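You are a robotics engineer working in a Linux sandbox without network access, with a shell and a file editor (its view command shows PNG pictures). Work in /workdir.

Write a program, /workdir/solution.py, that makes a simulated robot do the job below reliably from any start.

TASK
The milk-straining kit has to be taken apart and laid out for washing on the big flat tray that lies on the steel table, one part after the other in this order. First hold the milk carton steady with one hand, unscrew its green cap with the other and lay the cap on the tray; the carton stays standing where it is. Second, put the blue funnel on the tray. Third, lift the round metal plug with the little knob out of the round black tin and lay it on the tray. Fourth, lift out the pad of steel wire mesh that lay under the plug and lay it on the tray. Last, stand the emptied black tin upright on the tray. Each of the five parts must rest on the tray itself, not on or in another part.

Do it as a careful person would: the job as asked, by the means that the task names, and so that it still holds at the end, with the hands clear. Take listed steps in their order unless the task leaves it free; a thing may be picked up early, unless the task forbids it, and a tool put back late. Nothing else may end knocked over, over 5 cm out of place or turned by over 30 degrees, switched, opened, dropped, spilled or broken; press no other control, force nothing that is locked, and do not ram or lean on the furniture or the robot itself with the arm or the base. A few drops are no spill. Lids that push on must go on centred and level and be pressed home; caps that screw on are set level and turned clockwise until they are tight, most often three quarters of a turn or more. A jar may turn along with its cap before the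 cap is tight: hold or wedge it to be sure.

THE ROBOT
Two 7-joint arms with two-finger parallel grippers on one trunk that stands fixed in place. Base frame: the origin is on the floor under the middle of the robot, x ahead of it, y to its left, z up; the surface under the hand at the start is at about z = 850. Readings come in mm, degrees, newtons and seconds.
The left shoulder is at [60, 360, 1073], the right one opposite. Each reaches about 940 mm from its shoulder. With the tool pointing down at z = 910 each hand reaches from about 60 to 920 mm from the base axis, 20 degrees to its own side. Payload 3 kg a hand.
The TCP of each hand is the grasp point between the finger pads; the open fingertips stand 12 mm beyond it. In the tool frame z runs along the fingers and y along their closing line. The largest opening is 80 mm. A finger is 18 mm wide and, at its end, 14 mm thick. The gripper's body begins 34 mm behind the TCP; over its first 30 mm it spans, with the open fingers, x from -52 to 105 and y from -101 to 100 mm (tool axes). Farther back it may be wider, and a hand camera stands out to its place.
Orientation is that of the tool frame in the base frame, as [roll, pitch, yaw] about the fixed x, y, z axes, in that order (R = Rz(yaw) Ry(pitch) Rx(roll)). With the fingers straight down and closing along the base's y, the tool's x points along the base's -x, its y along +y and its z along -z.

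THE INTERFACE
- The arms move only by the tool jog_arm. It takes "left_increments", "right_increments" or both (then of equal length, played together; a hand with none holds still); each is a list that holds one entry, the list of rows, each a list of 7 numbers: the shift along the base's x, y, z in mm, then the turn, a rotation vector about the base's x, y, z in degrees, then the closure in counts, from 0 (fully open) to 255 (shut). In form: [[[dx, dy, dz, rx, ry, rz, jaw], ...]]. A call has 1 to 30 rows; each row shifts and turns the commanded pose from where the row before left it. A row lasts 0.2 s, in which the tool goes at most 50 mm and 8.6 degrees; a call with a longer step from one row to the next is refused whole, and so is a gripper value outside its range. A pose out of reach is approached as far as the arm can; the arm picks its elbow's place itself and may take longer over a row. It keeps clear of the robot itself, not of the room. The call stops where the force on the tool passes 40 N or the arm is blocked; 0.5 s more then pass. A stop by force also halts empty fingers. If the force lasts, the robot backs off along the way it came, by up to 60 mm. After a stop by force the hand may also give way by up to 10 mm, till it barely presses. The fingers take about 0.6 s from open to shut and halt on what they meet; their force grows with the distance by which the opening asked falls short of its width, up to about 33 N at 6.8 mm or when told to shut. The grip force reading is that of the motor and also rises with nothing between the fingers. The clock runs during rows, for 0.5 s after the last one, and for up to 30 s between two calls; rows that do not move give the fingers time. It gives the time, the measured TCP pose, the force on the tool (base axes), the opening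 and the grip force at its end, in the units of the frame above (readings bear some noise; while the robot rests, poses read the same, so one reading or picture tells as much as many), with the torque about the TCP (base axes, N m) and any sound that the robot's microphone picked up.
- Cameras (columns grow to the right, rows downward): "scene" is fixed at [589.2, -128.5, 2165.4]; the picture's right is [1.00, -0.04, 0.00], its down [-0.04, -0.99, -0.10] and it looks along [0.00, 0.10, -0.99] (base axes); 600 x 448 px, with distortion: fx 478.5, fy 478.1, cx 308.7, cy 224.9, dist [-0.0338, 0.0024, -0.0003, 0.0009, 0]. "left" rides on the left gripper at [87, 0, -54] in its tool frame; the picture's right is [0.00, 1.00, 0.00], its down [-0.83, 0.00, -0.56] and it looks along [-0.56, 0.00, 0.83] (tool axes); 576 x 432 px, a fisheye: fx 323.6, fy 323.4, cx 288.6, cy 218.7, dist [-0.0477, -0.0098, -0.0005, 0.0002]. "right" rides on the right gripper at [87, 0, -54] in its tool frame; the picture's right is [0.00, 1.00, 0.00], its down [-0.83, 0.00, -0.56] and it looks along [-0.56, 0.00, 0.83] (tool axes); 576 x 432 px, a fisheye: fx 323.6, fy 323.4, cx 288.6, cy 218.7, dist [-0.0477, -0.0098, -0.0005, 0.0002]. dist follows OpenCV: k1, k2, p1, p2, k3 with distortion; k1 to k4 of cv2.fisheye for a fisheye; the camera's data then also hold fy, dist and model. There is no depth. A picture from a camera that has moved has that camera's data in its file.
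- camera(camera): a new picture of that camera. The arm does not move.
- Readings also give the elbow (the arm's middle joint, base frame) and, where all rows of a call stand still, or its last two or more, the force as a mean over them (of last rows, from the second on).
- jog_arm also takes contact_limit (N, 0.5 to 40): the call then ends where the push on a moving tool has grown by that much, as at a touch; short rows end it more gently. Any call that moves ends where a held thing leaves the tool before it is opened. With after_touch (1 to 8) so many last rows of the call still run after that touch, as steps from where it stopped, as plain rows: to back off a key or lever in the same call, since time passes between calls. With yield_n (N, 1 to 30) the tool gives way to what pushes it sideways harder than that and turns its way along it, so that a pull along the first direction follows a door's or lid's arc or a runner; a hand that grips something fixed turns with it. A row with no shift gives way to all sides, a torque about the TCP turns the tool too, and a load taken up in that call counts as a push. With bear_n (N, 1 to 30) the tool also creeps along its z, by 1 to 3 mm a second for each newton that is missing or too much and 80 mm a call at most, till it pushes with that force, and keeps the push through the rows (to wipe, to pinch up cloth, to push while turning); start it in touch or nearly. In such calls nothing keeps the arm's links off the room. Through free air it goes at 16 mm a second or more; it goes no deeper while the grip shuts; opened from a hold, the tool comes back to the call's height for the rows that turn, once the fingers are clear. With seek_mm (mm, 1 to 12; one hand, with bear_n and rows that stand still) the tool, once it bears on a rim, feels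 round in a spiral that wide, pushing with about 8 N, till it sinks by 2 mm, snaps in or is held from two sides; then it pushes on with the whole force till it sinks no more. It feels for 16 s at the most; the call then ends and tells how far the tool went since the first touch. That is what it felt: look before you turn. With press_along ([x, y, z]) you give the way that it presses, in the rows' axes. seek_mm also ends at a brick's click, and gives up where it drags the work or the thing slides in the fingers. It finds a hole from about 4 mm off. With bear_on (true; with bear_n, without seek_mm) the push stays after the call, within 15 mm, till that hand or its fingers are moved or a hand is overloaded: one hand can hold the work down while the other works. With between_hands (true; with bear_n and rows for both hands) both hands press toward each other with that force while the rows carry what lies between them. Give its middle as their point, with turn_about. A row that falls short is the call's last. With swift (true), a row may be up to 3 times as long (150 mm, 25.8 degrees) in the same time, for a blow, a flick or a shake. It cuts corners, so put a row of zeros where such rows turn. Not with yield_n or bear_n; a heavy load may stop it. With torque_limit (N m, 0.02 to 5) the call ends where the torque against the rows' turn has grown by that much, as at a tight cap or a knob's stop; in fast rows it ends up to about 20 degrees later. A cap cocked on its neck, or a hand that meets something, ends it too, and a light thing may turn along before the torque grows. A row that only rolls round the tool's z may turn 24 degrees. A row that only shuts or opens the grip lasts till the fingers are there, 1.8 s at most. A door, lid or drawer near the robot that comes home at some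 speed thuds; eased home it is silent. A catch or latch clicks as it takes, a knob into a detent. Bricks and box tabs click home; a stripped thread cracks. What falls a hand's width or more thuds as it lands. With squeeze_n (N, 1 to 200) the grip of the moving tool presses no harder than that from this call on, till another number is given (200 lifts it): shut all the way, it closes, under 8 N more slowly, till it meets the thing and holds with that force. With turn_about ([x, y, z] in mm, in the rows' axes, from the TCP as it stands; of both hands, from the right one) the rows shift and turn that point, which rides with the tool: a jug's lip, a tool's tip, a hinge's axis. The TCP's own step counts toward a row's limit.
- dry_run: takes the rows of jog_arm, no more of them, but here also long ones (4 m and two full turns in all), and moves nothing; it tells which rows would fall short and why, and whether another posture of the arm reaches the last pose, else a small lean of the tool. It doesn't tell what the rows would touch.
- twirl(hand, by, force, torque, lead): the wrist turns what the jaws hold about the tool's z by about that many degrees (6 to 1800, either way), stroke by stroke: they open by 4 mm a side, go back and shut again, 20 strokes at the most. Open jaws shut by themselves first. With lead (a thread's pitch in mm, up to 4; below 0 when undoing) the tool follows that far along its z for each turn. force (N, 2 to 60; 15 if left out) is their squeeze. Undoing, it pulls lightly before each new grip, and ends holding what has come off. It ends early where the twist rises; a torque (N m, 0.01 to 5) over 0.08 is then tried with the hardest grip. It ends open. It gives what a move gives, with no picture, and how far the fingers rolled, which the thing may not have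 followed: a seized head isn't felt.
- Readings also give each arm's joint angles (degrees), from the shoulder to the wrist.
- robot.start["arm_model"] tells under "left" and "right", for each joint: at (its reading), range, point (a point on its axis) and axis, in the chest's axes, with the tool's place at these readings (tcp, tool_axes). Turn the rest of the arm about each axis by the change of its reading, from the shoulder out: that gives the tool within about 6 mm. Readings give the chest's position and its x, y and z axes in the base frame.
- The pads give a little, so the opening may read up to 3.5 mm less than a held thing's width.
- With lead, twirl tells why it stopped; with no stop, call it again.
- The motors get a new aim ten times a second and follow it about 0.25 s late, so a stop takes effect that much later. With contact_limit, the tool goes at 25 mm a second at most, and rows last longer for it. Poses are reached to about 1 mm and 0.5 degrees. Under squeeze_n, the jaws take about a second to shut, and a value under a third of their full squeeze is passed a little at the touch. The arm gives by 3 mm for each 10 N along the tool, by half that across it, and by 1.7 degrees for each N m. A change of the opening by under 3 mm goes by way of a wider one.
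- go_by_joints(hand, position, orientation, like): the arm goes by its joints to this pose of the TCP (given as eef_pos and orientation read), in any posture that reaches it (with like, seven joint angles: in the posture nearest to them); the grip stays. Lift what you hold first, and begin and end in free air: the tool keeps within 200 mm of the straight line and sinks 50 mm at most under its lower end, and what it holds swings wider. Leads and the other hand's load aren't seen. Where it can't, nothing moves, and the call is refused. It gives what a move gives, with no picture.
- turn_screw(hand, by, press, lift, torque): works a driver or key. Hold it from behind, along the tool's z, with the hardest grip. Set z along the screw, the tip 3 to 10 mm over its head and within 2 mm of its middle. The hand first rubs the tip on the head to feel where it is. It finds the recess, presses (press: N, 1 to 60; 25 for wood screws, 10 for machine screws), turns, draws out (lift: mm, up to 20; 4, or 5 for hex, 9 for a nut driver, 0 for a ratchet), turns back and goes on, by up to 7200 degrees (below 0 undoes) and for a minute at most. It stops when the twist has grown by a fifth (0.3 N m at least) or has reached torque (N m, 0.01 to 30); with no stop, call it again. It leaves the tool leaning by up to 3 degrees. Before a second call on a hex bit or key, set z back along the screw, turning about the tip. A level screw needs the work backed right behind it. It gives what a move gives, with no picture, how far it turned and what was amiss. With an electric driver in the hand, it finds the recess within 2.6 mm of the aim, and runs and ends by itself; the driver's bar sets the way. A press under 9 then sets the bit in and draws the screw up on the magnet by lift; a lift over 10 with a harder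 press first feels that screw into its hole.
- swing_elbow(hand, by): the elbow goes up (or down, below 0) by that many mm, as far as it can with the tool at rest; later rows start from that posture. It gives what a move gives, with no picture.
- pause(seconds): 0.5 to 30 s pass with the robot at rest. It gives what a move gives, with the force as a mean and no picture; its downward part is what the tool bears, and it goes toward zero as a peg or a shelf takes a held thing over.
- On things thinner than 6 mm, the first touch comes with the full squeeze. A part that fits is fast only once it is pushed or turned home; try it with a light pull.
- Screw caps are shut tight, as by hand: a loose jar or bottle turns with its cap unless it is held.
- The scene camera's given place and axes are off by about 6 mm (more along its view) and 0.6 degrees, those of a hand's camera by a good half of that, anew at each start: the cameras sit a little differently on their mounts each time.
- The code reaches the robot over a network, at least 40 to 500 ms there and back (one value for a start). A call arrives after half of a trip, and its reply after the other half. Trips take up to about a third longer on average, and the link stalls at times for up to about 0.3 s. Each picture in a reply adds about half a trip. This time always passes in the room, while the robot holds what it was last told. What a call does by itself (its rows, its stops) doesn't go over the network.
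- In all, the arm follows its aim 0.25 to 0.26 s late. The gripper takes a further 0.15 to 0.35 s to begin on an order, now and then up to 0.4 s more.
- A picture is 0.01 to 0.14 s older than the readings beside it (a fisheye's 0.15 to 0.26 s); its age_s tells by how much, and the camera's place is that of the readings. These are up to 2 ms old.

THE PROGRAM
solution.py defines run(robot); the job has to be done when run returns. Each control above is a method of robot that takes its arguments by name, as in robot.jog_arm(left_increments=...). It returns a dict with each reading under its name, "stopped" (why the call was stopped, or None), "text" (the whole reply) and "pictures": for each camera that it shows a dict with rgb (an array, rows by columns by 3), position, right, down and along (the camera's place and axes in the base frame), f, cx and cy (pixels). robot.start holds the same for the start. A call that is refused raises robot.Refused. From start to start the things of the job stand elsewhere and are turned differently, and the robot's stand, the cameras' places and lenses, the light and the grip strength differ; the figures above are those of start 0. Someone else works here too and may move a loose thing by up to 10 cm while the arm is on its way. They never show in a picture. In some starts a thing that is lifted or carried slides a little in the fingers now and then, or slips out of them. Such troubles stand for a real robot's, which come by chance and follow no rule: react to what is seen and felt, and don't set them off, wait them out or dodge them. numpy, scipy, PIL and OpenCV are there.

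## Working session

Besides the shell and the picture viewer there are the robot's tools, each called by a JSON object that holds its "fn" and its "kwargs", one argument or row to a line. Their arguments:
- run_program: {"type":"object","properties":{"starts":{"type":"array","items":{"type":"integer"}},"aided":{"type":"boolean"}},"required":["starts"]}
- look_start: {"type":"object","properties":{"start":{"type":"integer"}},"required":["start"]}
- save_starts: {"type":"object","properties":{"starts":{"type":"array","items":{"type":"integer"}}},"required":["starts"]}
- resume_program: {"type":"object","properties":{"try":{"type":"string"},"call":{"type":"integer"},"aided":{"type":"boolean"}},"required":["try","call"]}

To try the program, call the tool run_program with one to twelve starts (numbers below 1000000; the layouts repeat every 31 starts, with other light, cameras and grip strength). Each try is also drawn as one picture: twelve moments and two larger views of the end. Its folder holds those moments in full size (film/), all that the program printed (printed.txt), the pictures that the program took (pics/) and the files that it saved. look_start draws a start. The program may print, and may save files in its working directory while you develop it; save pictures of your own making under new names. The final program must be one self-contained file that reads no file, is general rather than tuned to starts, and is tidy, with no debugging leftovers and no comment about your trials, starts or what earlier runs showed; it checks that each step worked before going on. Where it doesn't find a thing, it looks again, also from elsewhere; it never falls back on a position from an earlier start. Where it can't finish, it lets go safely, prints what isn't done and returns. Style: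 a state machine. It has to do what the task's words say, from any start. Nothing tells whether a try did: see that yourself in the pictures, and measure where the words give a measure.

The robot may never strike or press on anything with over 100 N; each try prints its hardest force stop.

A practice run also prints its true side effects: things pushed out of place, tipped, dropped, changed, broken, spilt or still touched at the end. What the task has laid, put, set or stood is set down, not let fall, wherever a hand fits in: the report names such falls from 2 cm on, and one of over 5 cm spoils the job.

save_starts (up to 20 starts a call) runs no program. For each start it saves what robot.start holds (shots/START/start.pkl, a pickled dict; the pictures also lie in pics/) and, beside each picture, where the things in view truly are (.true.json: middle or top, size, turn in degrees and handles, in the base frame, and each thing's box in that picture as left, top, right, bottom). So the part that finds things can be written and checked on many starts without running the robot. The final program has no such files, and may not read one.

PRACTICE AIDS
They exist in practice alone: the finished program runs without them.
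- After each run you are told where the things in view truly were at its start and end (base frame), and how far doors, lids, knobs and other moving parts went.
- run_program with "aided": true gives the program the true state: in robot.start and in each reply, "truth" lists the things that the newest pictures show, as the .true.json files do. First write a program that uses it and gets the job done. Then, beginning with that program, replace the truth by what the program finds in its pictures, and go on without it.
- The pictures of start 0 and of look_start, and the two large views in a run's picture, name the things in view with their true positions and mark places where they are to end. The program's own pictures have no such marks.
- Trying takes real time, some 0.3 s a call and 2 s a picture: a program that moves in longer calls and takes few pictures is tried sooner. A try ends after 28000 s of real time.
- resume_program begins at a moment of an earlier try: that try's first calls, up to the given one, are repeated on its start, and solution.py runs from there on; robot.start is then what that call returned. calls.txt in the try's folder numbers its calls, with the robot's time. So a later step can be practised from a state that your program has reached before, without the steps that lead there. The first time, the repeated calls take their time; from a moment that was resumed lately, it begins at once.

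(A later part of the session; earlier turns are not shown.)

View /workdir/view/scenes0.png

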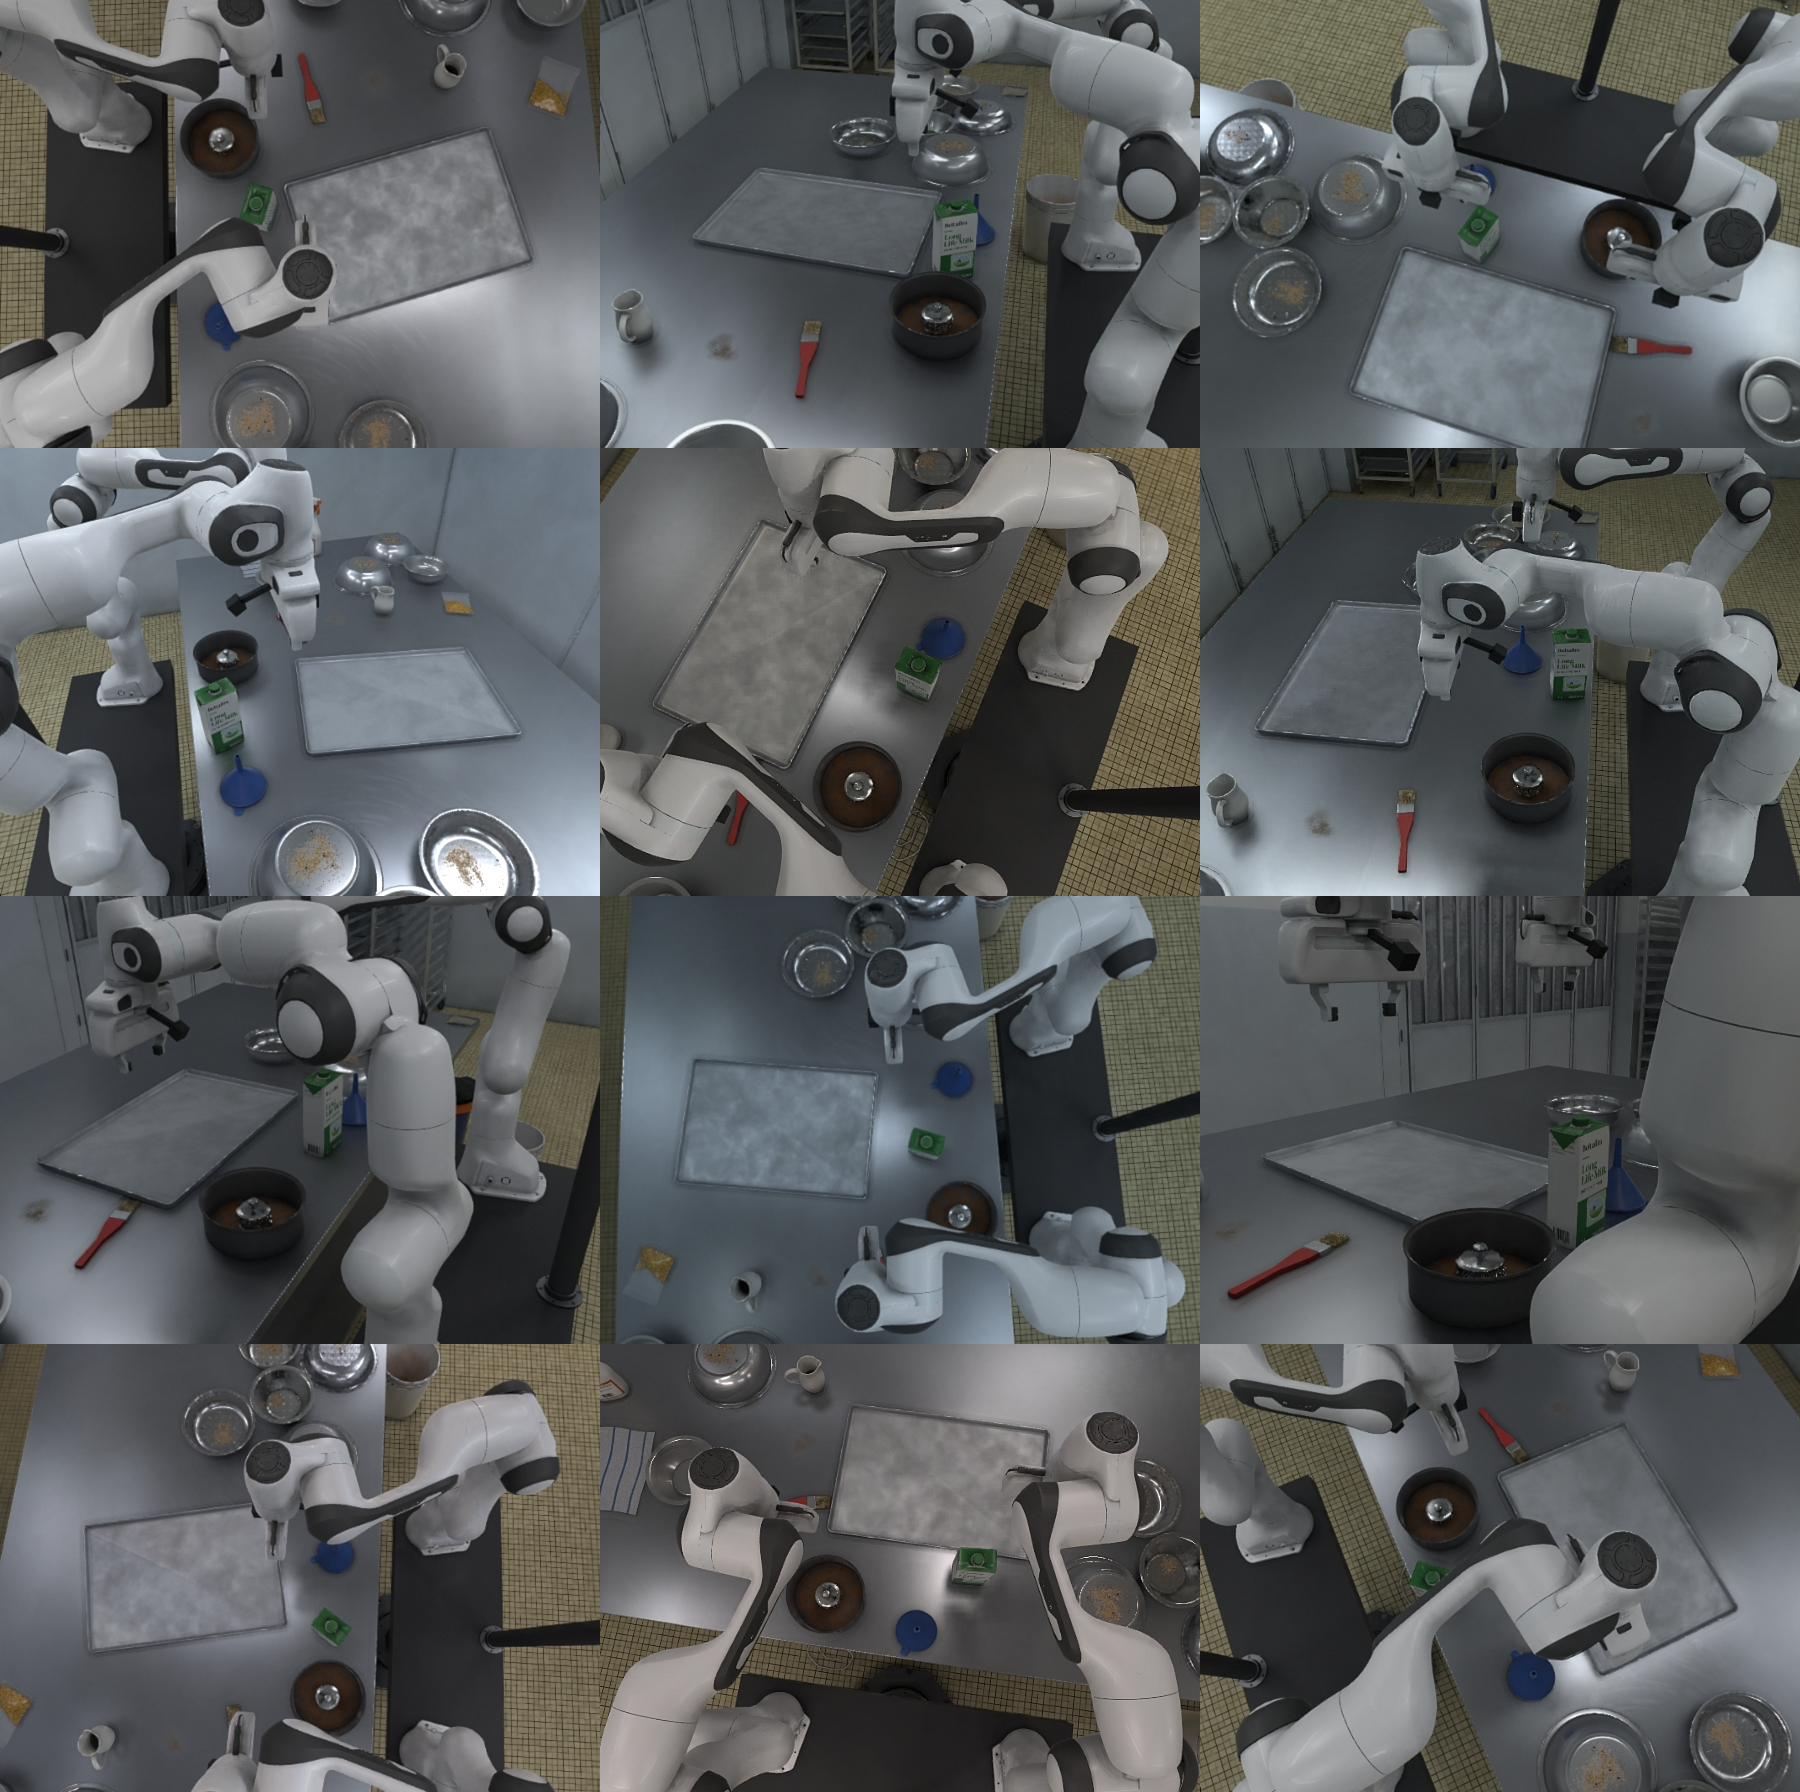

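View /workdir/view/scenes1.png

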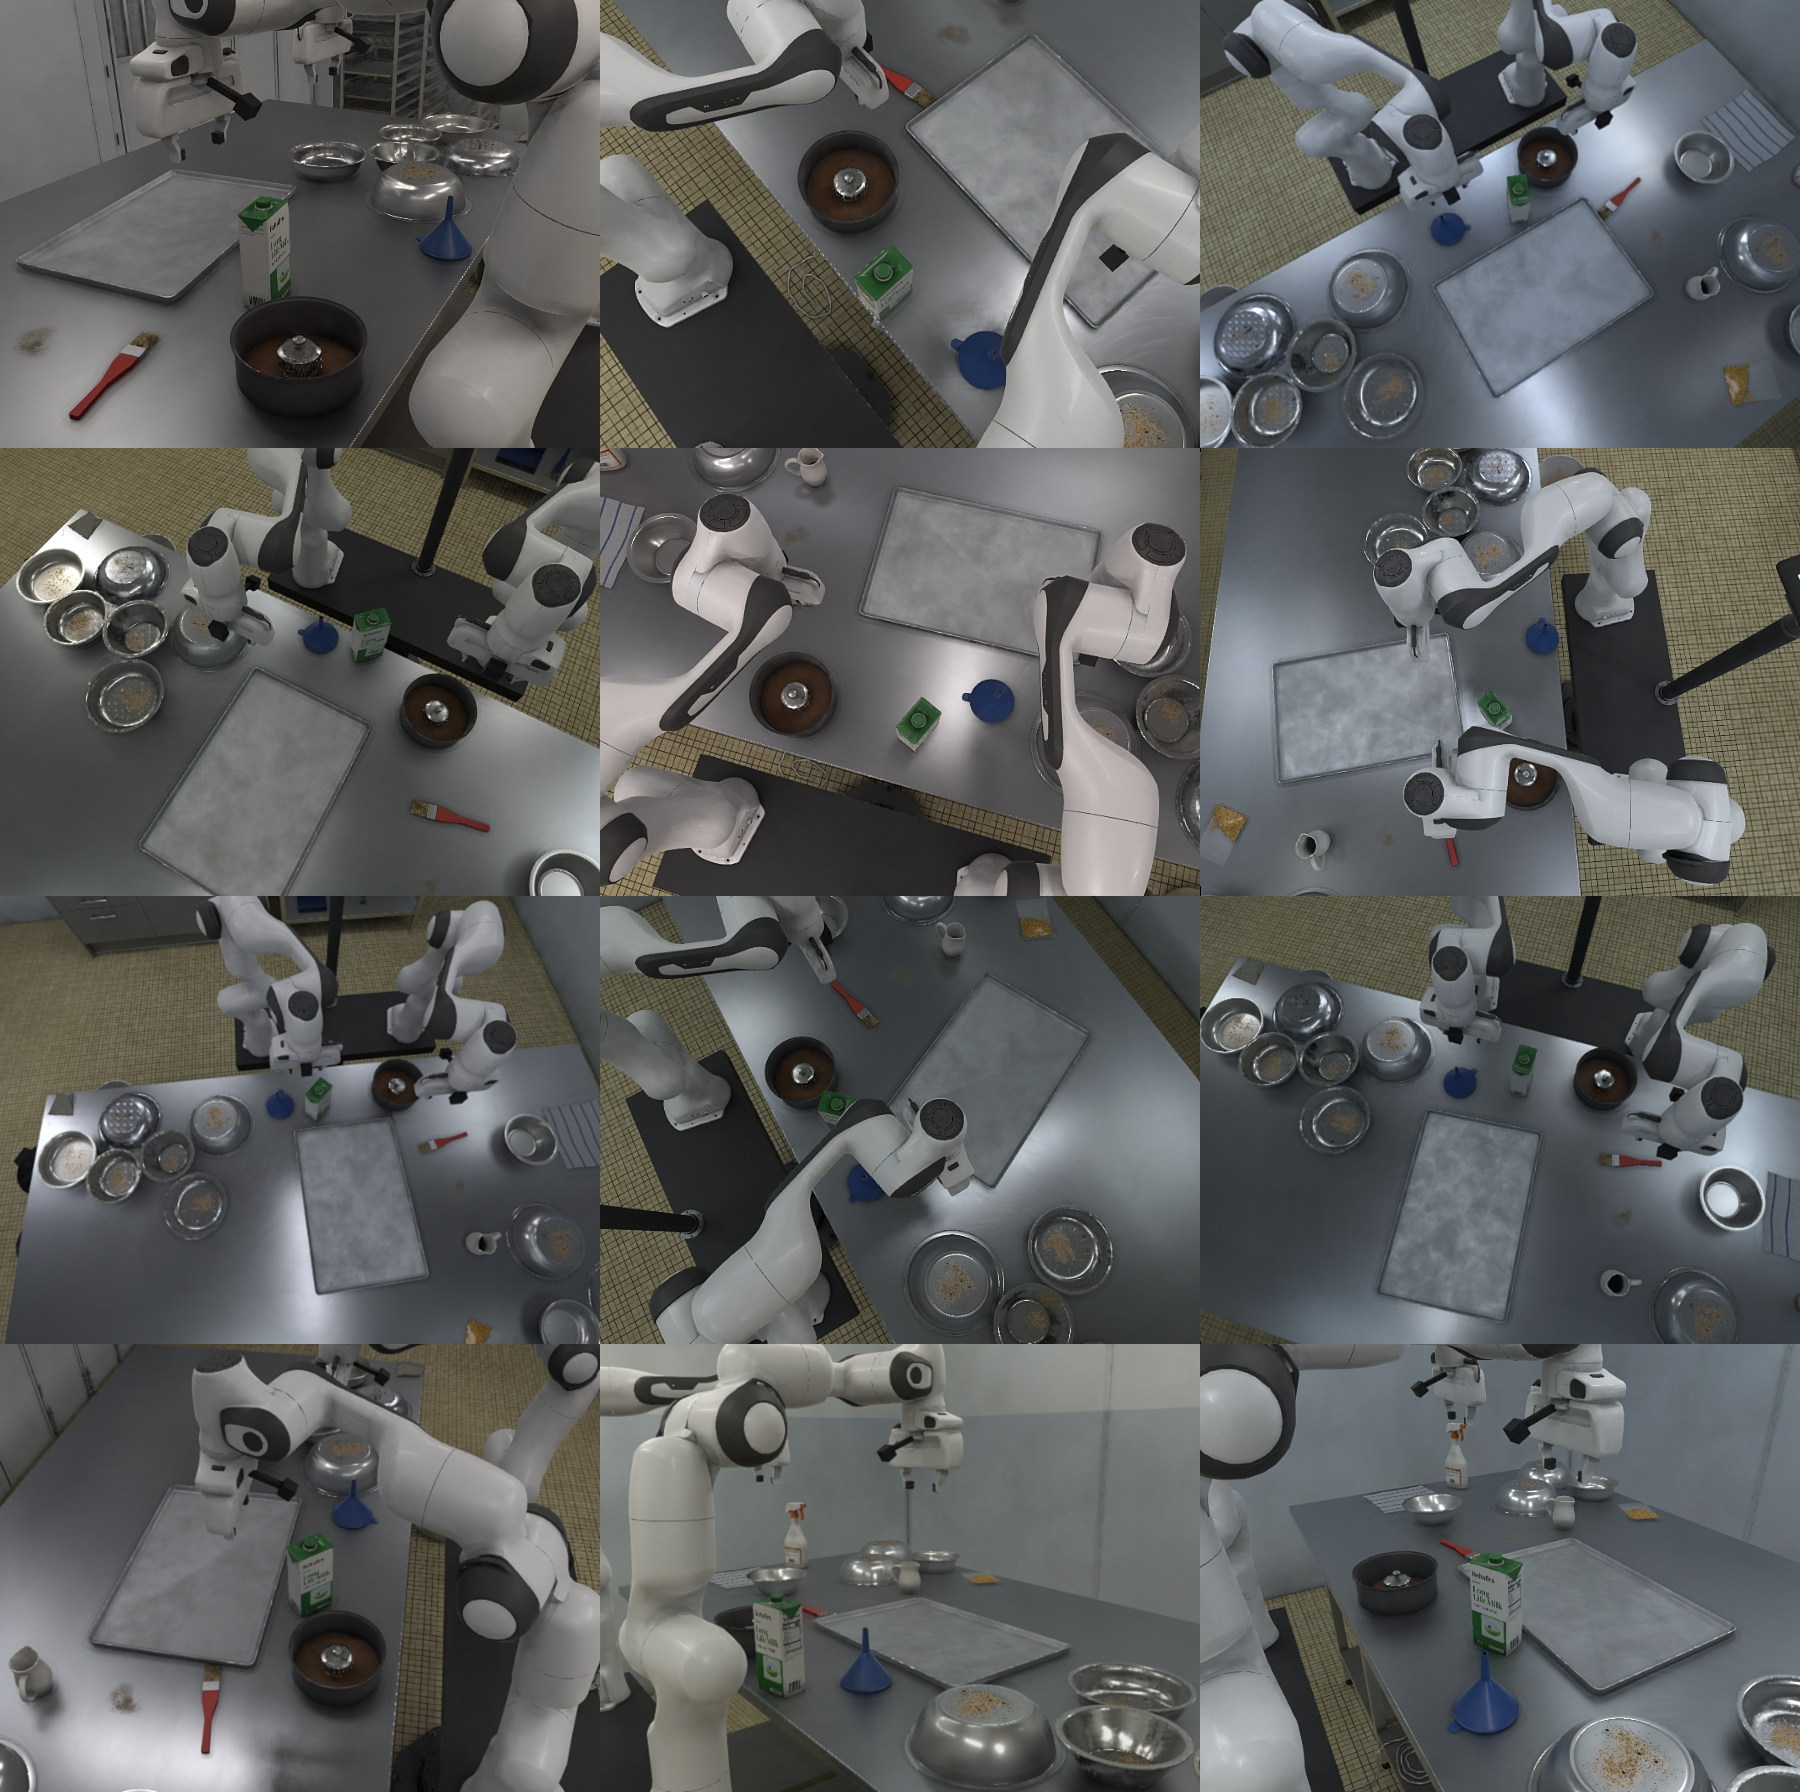

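{"fn": "look_start", "kwargs": {
  "start": 24
}}

```text
t: 0.0
left_eef_pos: [526.1, 89.1, 1228.6]
left_orientation: [180.0, 0.0, -180.0]
left_contact_force: [0.3, -0.5, 0.2]
left_moment: [-0.03, -0.02, 0.02]
left_grip_width: 79.7
left_grip_force: 0.0
left_joint angles: [26.5, -4.0, 3.6, 100.0, 0.2, 84.0, 30.0]
left_elbow: [112.1, 329.3, 1393.2]
right_eef_pos: [467.3, -294.8, 1240.6]
right_orientation: [180.0, 0.0, -180.0]
right_contact_force: [-0.6, 0.2, 0.0]
right_moment: [0.01, 0.01, -0.01]
right_grip_width: 80.1
right_grip_force: 0.1
right_joint angles: [2.9, -26.1, 4.8, 120.2, 2.1, 85.9, 7.1]
right_elbow: [-8.0, -355.9, 1391.4]
chest position: [-0.0, 0.1, 1072.9]
chest axes: [[1.0, 0.0, 0.0], [0.0, 1.0, 0.0], [0.0, 0.0, 1.0]]
pictures: runs/003_start24/pics/000_scene.png, runs/003_start24/pics/000_right.png, runs/003_start24/pics/000_left.png
```

```bash
cd /workdir; python3 -c "
from PIL import Image
im=Image.new('RGB',(1728,432*3))
for i,(s,c) in enumerate([(24,'scene'),(24,'left'),(24,'right'),(10,'left'),(10,'right'),(12,'left'),(23,'right'),(2,'right'),(5,'right')]):
    im.paste(Image.open(f'shots/{s}/pics/000_{c}.png'),((i%3)*576,(i//3)*432))
im.save('view/a.png')
"
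```

```text
(no output)
```

View /workdir/view/a.png

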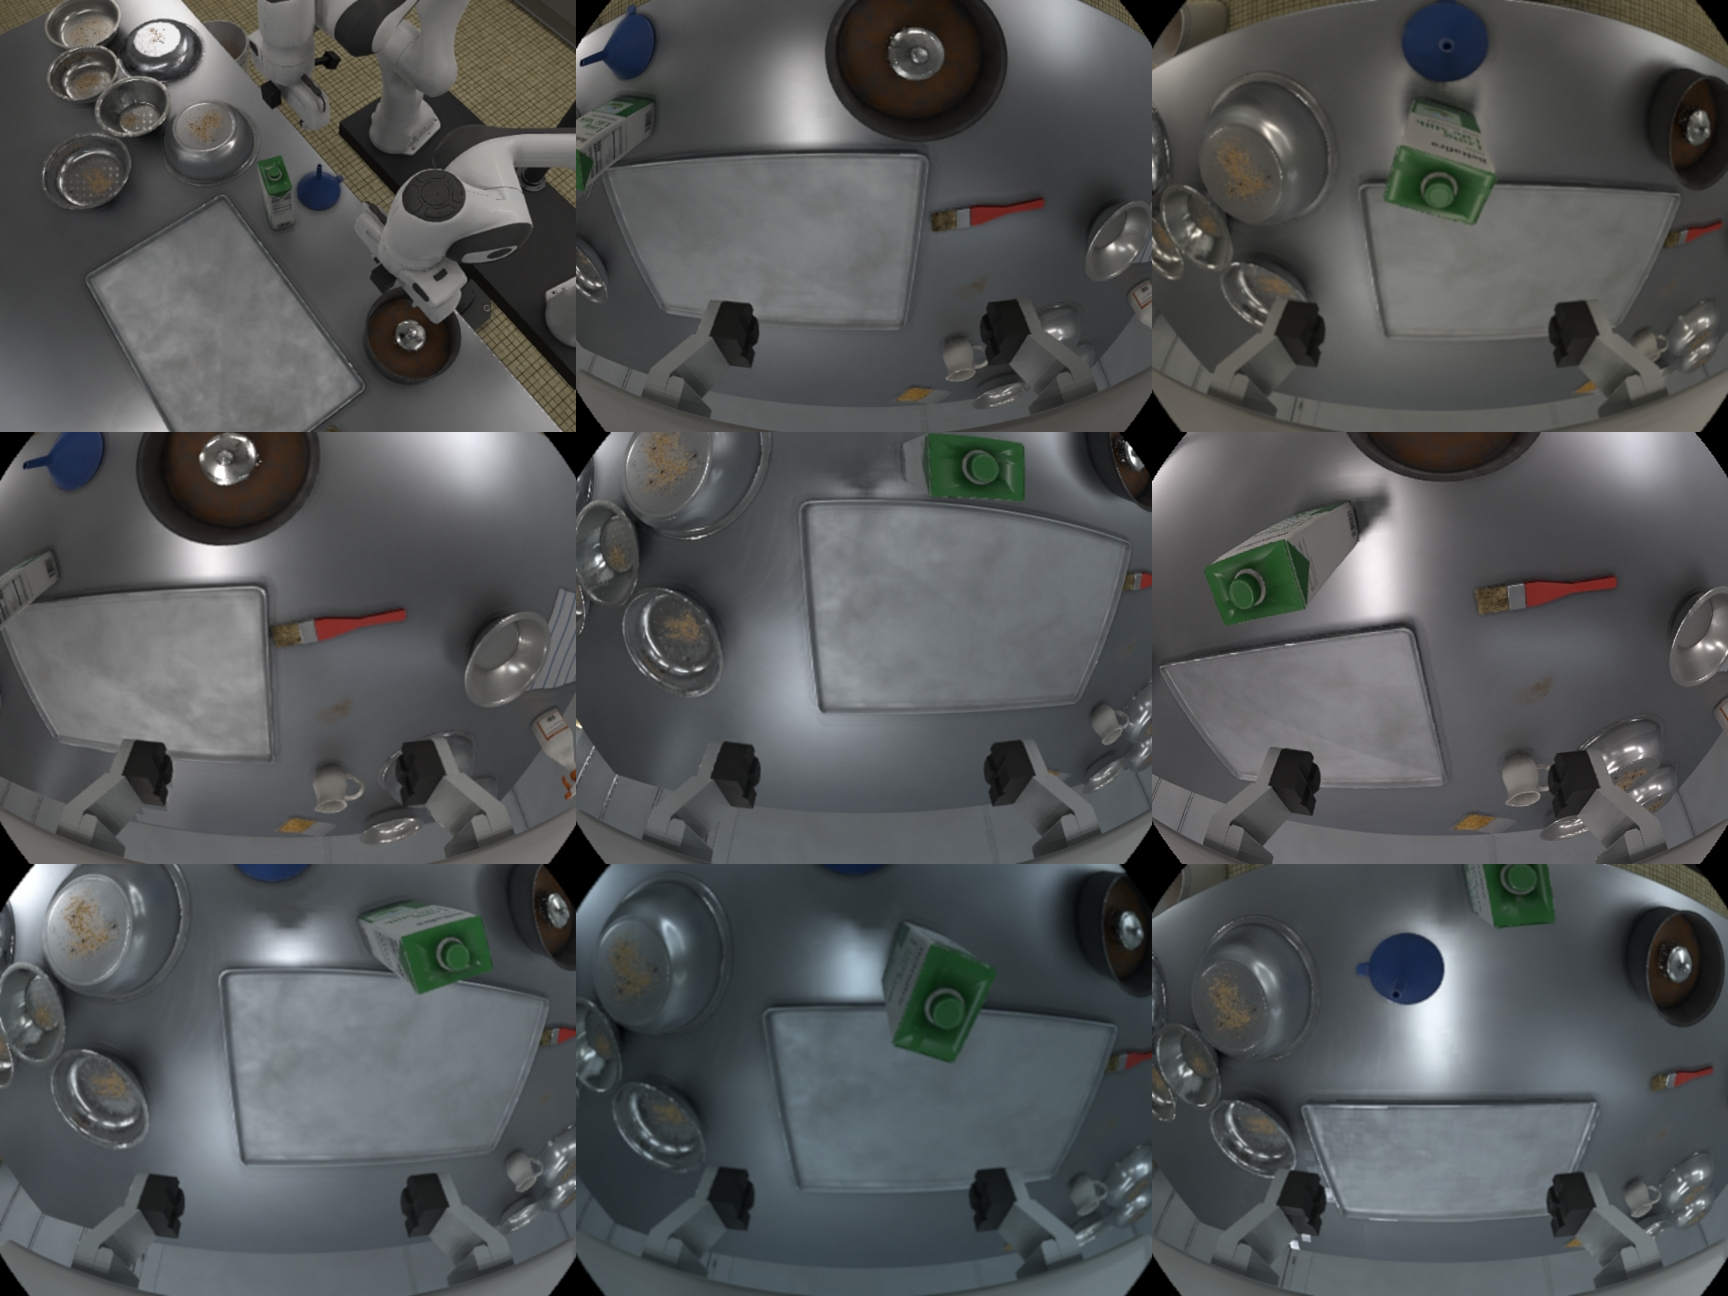

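```bash
mkdir -p /workdir/dev; cd /workdir; cat > dev/base.py <<'EOF'
import numpy as np, cv2, pickle, json
from scipy.spatial.transform import Rotation as Rot
DOWN=np.diag([-1.,1,-1])
def rz(a): return Rot.from_euler('z',a,degrees=True).as_matrix()
def ry(a): return Rot.from_euler('y',a,degrees=True).as_matrix()
def rx(a): return Rot.from_euler('x',a,degrees=True).as_matrix()
def down(yaw=0,tilt=0): return rz(yaw)@ry(tilt)@DOWN
class Bot:
    def __init__(s,robot):
        s.r=robot; s.last=robot.start; s.jaw={'left':0,'right':0}; s.n=0
        s.truth={}; s.take(robot.start)
    def take(s,rep):
        if 'left_eef_pos' in rep: s.last=rep
        tr=rep.get('truth')
        if tr:
            for t in (tr['things'] if isinstance(tr,dict) else tr): s.truth[t['name']]=t
        return rep
    def pose(s,h):
        return np.array(s.last[h+'_eef_pos']),Rot.from_euler('xyz',s.last[h+'_orientation'],degrees=True).as_matrix()
    def move(s,h,p=None,R=None,step=45,jaw=None,**kw):
        p0,R0=s.pose(h)
        p=p0 if p is None else np.array(p,float); R=R0 if R is None else R
        if jaw is not None: s.jaw[h]=jaw
        rv=Rot.from_matrix(R@R0.T).as_rotvec(degrees=True)
        n=int(max(1,np.ceil(np.linalg.norm(p-p0)/step),np.ceil(np.linalg.norm(rv)/8)))
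        row=[float(v) for v in list((p-p0)/n)+list(rv/n)]+[s.jaw[h]]
        while n>0:
            k=min(n,30); n-=k
            rep=s.take(s.r.jog_arm(**{h+'_increments':[[row]*k]},**kw))
            if rep['stopped']: print('STOP',rep['stopped']); break
        return rep
    def grip(s,h,jaw,**kw):
        s.jaw[h]=jaw
        return s.take(s.r.jog_arm(**{h+'_increments':[[[0,0,0,0,0,0,jaw]]]},**kw))
    def pic(s,c,name=None):
        rep=s.take(s.r.camera(camera=c)); p=rep['pictures'][c]
        if name: pickle.dump((p,{k:v for k,v in s.last.items() if k!='pictures'},dict(s.truth)),open(name+'.pkl','wb'))
        return p
    def show(s,h,tag=''):
        l=s.last; print(tag,h,l['t'],l[h+'_eef_pos'],l[h+'_orientation'],'F',l[h+'_contact_force'],'M',l[h+'_moment'],'w',l[h+'_grip_width'],l[h+'_grip_force'],'q',l[h+'_joint angles'],l['stopped'])
    def lookat(s,h,target,dist,yaw=0,tilt=34):
        R=down(yaw,tilt); along=R@np.array([-.562,0,.827])
        return s.move(h,np.array(target)-along*dist-R@np.array([87,0,-54.]),R)
EOF
cat dev/base.py > solution.py; cat >> solution.py <<'EOF'
def run(robot):
    b=Bot(robot); print(robot.start.get('truth')); print([m for m in dir(robot) if not m.startswith('_')])
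    T=b.truth
    rep=b.move('right',[589,-300,1300]); print(rep['text']); print(rep.keys(), rep['pictures'].keys())
    rep=robot.dry_run(left_increments=[[[600,0,-300,0,0,0,0]]]); print(rep)
    tin=np.array(T['cake tin']['centre']); cap=np.array(T['lid']['centre']); fun=np.array(T['funnel']['centre'])
    b.lookat('left',tin,260); b.show('left'); 
    rep=robot.camera(camera='left'); print(rep['text'],rep.keys())
    b.move('left',[370,250,975],down(0)); b.show('left'); b.pic('left','plug1')
    b.move('left',[370,250,930],down(0)); b.show('left'); b.pic('left','plug2')
    b.move('left',[400,300,1200],down(0))
    b.lookat('right',cap,200); b.show('right'); b.pic('right','cap1')
    b.move('right',cap+[0,0,40],down(0)); b.show('right'); b.pic('right','cap2')
    b.move('right',cap+[-30,-80,40],down(71,-20)); b.show('right'); b.pic('right','cap3')
    b.move('right',[400,-200,1200],down(0))
    b.lookat('right',fun,300); b.show('right'); b.pic('right','fun1')
    b.move('right',fun+[-40,0,80],down(0,-10)); b.show('right'); b.pic('right','fun2')
    b.move('right',[500,-200,1250],down(0))
    b.move('right',[500,-100,1250],down(90,-50)); b.show('right')
    b.move('left',[500,200,1230],down(0)); b.pic('right','hand1')
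    b.move('left',[500,200,1230],down(90)); b.pic('right','hand2')
EOF
```

```text
(no output)
```

{"fn": "run_program", "kwargs": {
  "starts": [0],
  "aided": true
}}

```text
start 0: the program ran to its end; ended at 34 s after 26 calls; force stops 0; side effects: none; picture: runs/004_start0/film.png
truly, at the start (base frame, mm): long life milk carton middle [475.0, 45.0, 951.0], turned 71.0 degrees; funnel middle [364.0, -254.0, 912.0], turned -91.0 degrees; baking tray middle [872.0, 0.0, 860.0], turned 14.0 degrees; plug middle [370.0, 250.0, 902.0], turned -90.0 degrees; steel scourer middle [370.0, 250.0, 871.0], turned -90.0 degrees; cake tin middle [370.0, 250.0, 887.0], turned -90.0 degrees; lid middle [475.0, 45.0, 1051.0], turned 71.0 degrees; pastry brush middle [620.0, 400.0, 855.0], turned -78.0 degrees
truly, at the end (base frame, mm): long life milk carton middle [475.0, 45.0, 951.0], turned 71.0 degrees; funnel middle [364.0, -254.0, 912.0], turned -91.0 degrees; baking tray middle [872.0, 0.0, 860.0], turned 14.0 degrees; plug middle [370.0, 250.0, 902.0], turned -90.0 degrees; steel scourer middle [370.0, 250.0, 871.0], turned -90.0 degrees; cake tin middle [370.0, 250.0, 887.0], turned -90.0 degrees; lid middle [475.0, 45.0, 1051.0], turned 71.0 degrees; pastry brush middle [620.0, 400.0, 855.0], turned -78.0 degrees
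: [364.0, -254.0, 912.0], 'size': [135.0, 115.0, 125.0], 'yaw': -91.0, 'tilt': 0, 'foot_top_z': [850.0, 975.0]}, {'name': 'baking tray', 'centre': [872.0, 0.0, 860.0], 'size': [600.0, 400.0, 20.0], 'yaw': 14.0, 'tilt': 0, 'foot_top_z': [850.0, 870.0]}, {'name': 'plug', 'centre': [370.0, 250.0, 902.0], 'size': [68.0, 68.0, 27.0], 'yaw': -90.0, 'tilt': 0, 'foot_top_z': [889.0, 916.0], 'handles': [[370.0, 250.0, 911.0]]}, {'name': 'steel scourer', 'centre': [370.0, 250.0, 871.0], 'size': [74.0, 74.0, 35.0], 'yaw': -90.0, 'tilt': 0, 'foot_top_z': [854.0, 889.0]}, {'name': 'cake tin', 'centre': [370.0, 250.0, 887.0], 'size': [210.0, 207.0, 75.0], 'yaw': -90.0, 'tilt': 0, 'foot_top_z': [850.0, 925.0]}, {'name': 'lid', 'centre': [475.0, 45.0, 1051.0], 'size': [27.0, 27.0, 11.0], 'yaw': 71.0, 'tilt': 0, 'foot_top_z': [1045.0, 1056.0]}, {'name': 'pastry brush', 'centre': [620.0, 400.0, 855.0], 'size': [210.0, 38.0, 11.0], 'yaw': -78.0, 'tilt': 0, 'foot_top_z': [849.0, 861.0]}], 'pictures': {}}
 left 3.3 [409.1, 250.6, 1053.1] [179.9, -34.0, -180.0] F [-0.4, 0.3, 0.5] M [0.02, 0.01, 0.02] w 80.1 0.1 q [5.4, -9.0, 7.5, 129.6, 8.1, 92.8, 10.5] None
taken dict_keys(['stopped', 'text', 'taken', 'truth', 'pictures'])
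 left 5.2 [371.3, 249.7, 975.6] [-179.7, -0.2, -179.8] F [0.1, -0.4, 0.5] M [0.01, -0.01, -0.05] w 80.1 0.2 q [8.5, -31.9, 12.1, 164.4, 9.2, 47.3, 12.8] None
 left 6.4 [369.2, 249.3, 929.6] [179.8, 0.1, 179.7] F [-0.2, -0.8, 0.6] M [0.03, -0.05, 0.05] w 80.1 0.2 q [8.3, -24.9, 13.5, 167.5, 9.0, 37.1, 13.1] None
 right 11.2 [516.5, 45.1, 1160.3] [-179.8, -33.9, 179.8] F [-0.5, -0.8, 0.5] M [0.04, -0.04, -0.02] w 80.2 0.1 q [27.0, 32.4, 11.5, 59.6, 15.5, 115.2, 41.7] None
 right 13.0 [475.3, 46.2, 1089.6] [-179.8, -0.4, -179.7] F [-0.1, 0.6, -1.4] M [0.0, 0.01, 0.02] w 80.2 0.1 q [33.2, 5.2, 11.6, 109.2, -1.0, 66.1, 44.8] None
 right 15.8 [445.7, -35.2, 1090.5] [179.9, 20.4, -108.9] F [0.5, 0.3, -0.2] M [0.0, 0.03, -0.01] w 80.2 0.0 q [36.4, -16.0, 1.3, 138.4, 17.4, 41.7, -44.9] None
 right 20.2 [403.6, -253.4, 1117.8] [179.6, -34.3, -179.5] F [0.4, 0.2, 0.4] M [-0.01, -0.07, 0.0] w 80.2 0.1 q [13.4, -12.6, -0.7, 123.8, 7.3, 102.2, 11.8] None
 right 23.4 [324.0, -254.4, 992.5] [-179.9, 9.8, 179.7] F [-0.2, 0.6, 0.9] M [0.0, -0.01, 0.01] w 80.2 0.0 q [-11.2, -63.4, 43.6, 173.7, 42.9, 58.3, -6.8] None
 right 29.2 [498.8, -100.5, 1249.5] [-179.6, 50.1, -89.7] F [-0.3, 0.4, 0.5] M [-0.01, 0.02, 0.02] w 80.2 0.0 q [-8.7, -20.8, 20.5, 123.0, 59.1, 74.7, -94.9] None
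```

```bash
cd /workdir; ls runs/004_start0 runs/004_start0/pics; cut -c1-400 runs/004_start0/printed.txt | sed -n 2,30p; cut -c1-200 runs/004_start0/calls.txt | head -30
cat > dev/mont.py <<'EOF'
import sys,pickle,numpy as np
from PIL import Image, ImageDraw
def mont(files,out,cols=3,scale=1.0):
    ims=[]
    for f in files:
        im=Image.fromarray(pickle.load(open(f,'rb'))[0]['rgb']) if f.endswith('.pkl') else Image.open(f).convert('RGB')
        im=im.resize((int(im.width*scale),int(im.height*scale)),Image.LANCZOS)
        ImageDraw.Draw(im).text((3,3),'/'.join(f.split('/')[-3:]),fill=(255,255,0)); ims.append(im)
    w=max(i.width for i in ims); h=max(i.height for i in ims)
    cols=min(cols,len(ims))
    M=Image.new('RGB',(w*cols,h*((len(ims)+cols-1)//cols)))
    for i,im in enumerate(ims): M.paste(im,((i%cols)*w,(i//cols)*h))
    M.save(out)
if __name__=='__main__':
    mont(sys.argv[3:],'/workdir/view/a.png',int(sys.argv[1]),float(sys.argv[2]))
EOF
python3 dev/mont.py 3 1 $(find runs/004_start0 -name '*.pkl' | sort)
```

```text
runs/004_start0:
calls.txt
cap1.pkl
cap2.pkl
cap3.pkl
film
film.png
fun1.pkl
fun2.pkl
hand1.pkl
hand2.pkl
pics
plug1.pkl
plug2.pkl
printed.txt
solution.py

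runs/004_start0/pics:
000_left.json
000_left.png
000_right.json
000_right.png
000_scene.json
000_scene.png
004_left.json
004_left.png
007_left.json
007_left.png
009_left.json
009_left.png
013_right.json
013_right.png
015_right.json
015_right.png
017_right.json
017_right.png
021_right.json
021_right.png
023_right.json
023_right.png
028_right.json
028_right.png
031_right.json
031_right.png
['Refused', 'start']
t: 1.6
left_eef_pos: [505.1, 284.6, 1198.6]
left_orientation: [-180.0, 0.0, 180.0]
left_contact_force: [0.3, 0.5, 0.0]
left_moment: [-0.02, -0.01, 0.01]
left_grip_width: 80.1
left_grip_force: 0.1
left_joint angles: [3.0, -19.9, 5.6, 120.8, 1.9, 79.0, 7.9]
left_elbow: [28.3, 354.6, 1397.6]
right_eef_pos: [587.3, -300.6, 1298.5]
right_orientation: [179.8, 0.0, -180.0]
right_contact_force: [0.4, -0.6, 1.0]
right_moment: [-0.01, 0.0, 0.01]
right_grip_width: 80.2
right_grip_force: 0.1
right_joint angles: [9.9, -2.9, -3.5, 88.4, 0.0, 94.5, 6.4]
right_elbow: [127.5, -353.1, 1393.5]
right joints allow a turn about the tool's z of: [110.0, -210.0]
chest position: [0.1, 0.3, 1072.9]
chest axes: [[1.0, 0.0, 0.0], [0.0, 1.0, -0.0001], [0.0, 0.0001, 1.0]]
dict_keys(['stopped', 'text', 't', 'left_eef_pos', 'left_orientation', 'left_contact_force', 'left_moment', 'left_grip_width', 'left_grip_force', 'left_joint angles', 'left_elbow', 'right_eef_pos', 'right_orientation', 'right_contact_force', 'right_moment', 'right_grip_width', 'right_grip_force', 'right_joint angles', 'right_elbow', "right joints allow a turn about the tool's z of", 'chest positio
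{'stopped': None, 'text': 'left hand would fall short: row 1 (row 1: the arm is stretched; short by 290.0 mm and 0.0 degrees; no clear posture reaches the last pose from here)', 'left hand would fall short': 'row 1 (row 1: the arm is stretched; short by 290.0 mm and 0.0 degrees; no clear posture reaches the last pose from here)', 'truth': [{'name': 'long life milk carton', 'centre': [475.0, 45.0, 
 left 3.3 [409.1, 250.6, 1053.1] [179.9, -34.0, -180.0] F [-0.4, 0.3, 0.5] M [0.02, 0.01, 0.02] w 80.1 0.1 q [5.4, -9.0, 7.5, 129.6, 8.1, 92.8, 10.5] None
taken dict_keys(['stopped', 'text', 'taken', 'truth', 'pictures'])
 left 5.2 [371.3, 249.7, 975.6] [-179.7, -0.2, -179.8] F [0.1, -0.4, 0.5] M [0.01, -0.01, -0.05] w 80.1 0.2 q [8.5, -31.9, 12.1, 164.4, 9.2, 47.3, 12.8] None
 left 6.4 [369.2, 249.3, 929.6] [179.8, 0.1, 179.7] F [-0.2, -0.8, 0.6] M [0.03, -0.05, 0.05] w 80.1 0.2 q [8.3, -24.9, 13.5, 167.5, 9.0, 37.1, 13.1] None
 right 11.2 [516.5, 45.1, 1160.3] [-179.8, -33.9, 179.8] F [-0.5, -0.8, 0.5] M [0.04, -0.04, -0.02] w 80.2 0.1 q [27.0, 32.4, 11.5, 59.6, 15.5, 115.2, 41.7] None
 right 13.0 [475.3, 46.2, 1089.6] [-179.8, -0.4, -179.7] F [-0.1, 0.6, -1.4] M [0.0, 0.01, 0.02] w 80.2 0.1 q [33.2, 5.2, 11.6, 109.2, -1.0, 66.1, 44.8] None
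1 1.6 s jog_arm
2 1.7 s dry_run
3 3.3 s jog_arm
4 3.5 s camera
5 5.2 s jog_arm
6 5.3 s camera
7 6.4 s jog_arm
8 6.5 s camera
9 8.7 s jog_arm
10 11.2 s jog_arm
11 11.3 s camera
12 13.0 s jog_arm
13 13.1 s camera
14 15.8 s jog_arm
15 15.9 s camera
16 18.6 s jog_arm
17 20.2 s jog_arm
18 20.4 s camera
19 23.4 s jog_arm
20 23.5 s camera
21 26.0 s jog_arm
22 29.2 s jog_arm
23 30.6 s jog_arm
24 30.8 s camera
25 33.9 s jog_arm
26 34.0 s camera
```

View /workdir/view/a.png

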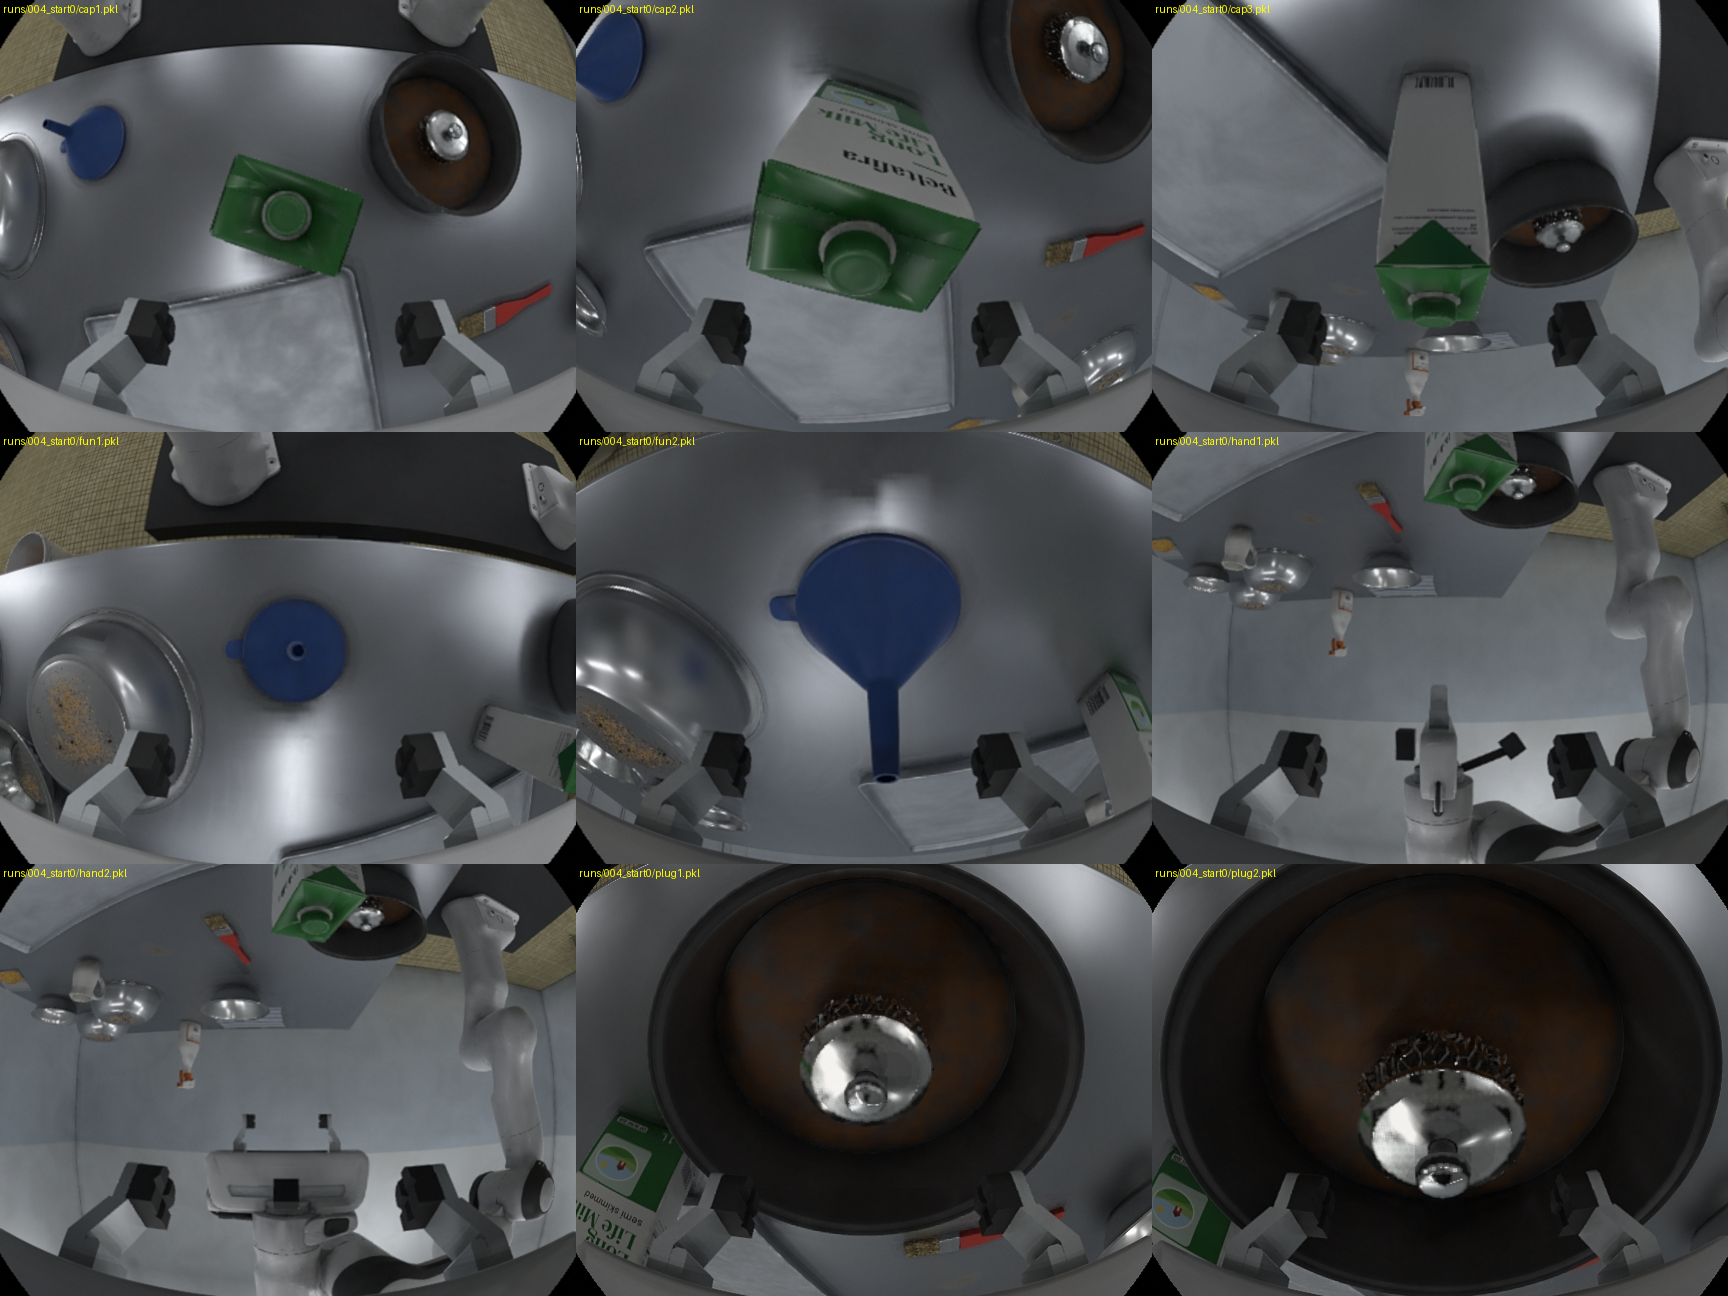

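```bash
cd /workdir; cat > dev/cam.py <<'EOF'
import numpy as np, cv2, pickle
def axes(p):
    A=np.array([p['right'],p['down'],p['along']],float); u,_,v=np.linalg.svd(A); return u@v
def project(p,P):
    X=(np.asarray(P,float)-p['position'])@axes(p).T; d=p['dist']
    if p['model']=='fisheye':
        r=np.hypot(X[...,0],X[...,1])+1e-9; t=np.arctan2(r,X[...,2]); t2=t*t
        s=t*(1+t2*(d[0]+t2*(d[1]+t2*(d[2]+t2*d[3]))))/r; x,y=X[...,0]*s,X[...,1]*s
    else:
        a,b=X[...,0]/X[...,2],X[...,1]/X[...,2]; r=a*a+b*b; k=1+r*(d[0]+r*(d[1]+r*d[4]))
        x=a*k+2*d[2]*a*b+d[3]*(r+2*a*a); y=b*k+d[2]*(r+2*b*b)+2*d[3]*a*b
    return np.stack([p['f']*x+p['cx'],p['fy']*y+p['cy']],-1)
def plane(p,o,u,v,half,res):
    g=np.arange(-half,half+1e-6,res)
    P=np.array(o,float)+g[None,:,None]*np.array(u,float)+g[:,None,None]*np.array(v,float)
    uv=project(p,P).astype(np.float32)
    return cv2.remap(p['rgb'],uv[...,0],uv[...,1],cv2.INTER_CUBIC)
def grid(im,half,res,step=10):
    im=im.copy(); o=im.copy()
    for g in np.arange(-(half//step)*step,half+1,step):
        i=int(round((g+half)/res)); c=(255,0,0) if g==0 else ((255,255,0) if g%(5*step)==0 else (0,255,255))
        cv2.line(o,(i,0),(i,im.shape[0]),c,1); cv2.line(o,(0,i),(im.shape[1],i),c,1)
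    return cv2.addWeighted(im,.75,o,.25,0)
def load(f): return pickle.load(open(f,'rb'))
def save(ims,cols=3,out='/workdir/view/a.png'):
    h=max(i.shape[0] for i in ims); w=max(i.shape[1] for i in ims); cols=min(cols,len(ims))
    M=np.zeros((h*((len(ims)+cols-1)//cols),w*cols,3),np.uint8)
    for k,i in enumerate(ims): M[(k//cols)*h:(k//cols)*h+i.shape[0],(k%cols)*w:(k%cols)*w+i.shape[1]]=i if i.ndim==3 else i[...,None]
    cv2.imwrite(out,M[...,::-1])
EOF
cat > /tmp/m.py <<'EOF'
import sys; sys.path.insert(0,'dev')
from cam import *
D='runs/004_start0/'
ims=[]
def add(n,o,u,v,half):
    p=load(D+n+'.pkl')[0]; res=half/280; im=plane(p,o,u,v,half,res)
    im=(255*(im/255.)**0.7).astype(np.uint8); ims.append(grid(im,half,res))
a=np.radians(71); L=np.array([np.cos(a),np.sin(a),0]); W=np.array([-np.sin(a),np.cos(a),0])
l=load(D+'hand1.pkl')[1]; print(l['left_eef_pos'],l['left_orientation'])
add('hand1',np.array(l['left_eef_pos'])+[0,0,70],[1,0,0],[0,0,-1],140)
l=load(D+'hand2.pkl')[1]; print(l['left_eef_pos'],l['left_orientation'])
add('hand2',np.array(l['left_eef_pos'])+[0,0,50],[1,0,0],[0,0,-1],140)
add('cap3',np.array([475,45,1020])-45*L,W,[0,0,-1],56)
add('cap3',np.array([475,45,1050]),W,[0,0,-1],56)
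add('cap1',np.array([475,45,1056]),L,-W,56)
add('fun2',np.array([364,-244,920]),[0,1,0],[0,0,-1],84)
add('plug2',np.array([370,250,900]),[0,1,0],[0,0,-1],56)
add('plug1',np.array([370,250,897]),[0,1,0],[1,0,0],56)
add('plug1',np.array([370,250,925]),[0,1,0],[1,0,0],112)
save(ims)
EOF
python3 /tmp/m.py
```

```text
[498.5, 200.0, 1232.7] [179.8, -0.1, -180.0]
[500.0, 200.1, 1229.8] [-179.7, -0.1, -89.9]
```

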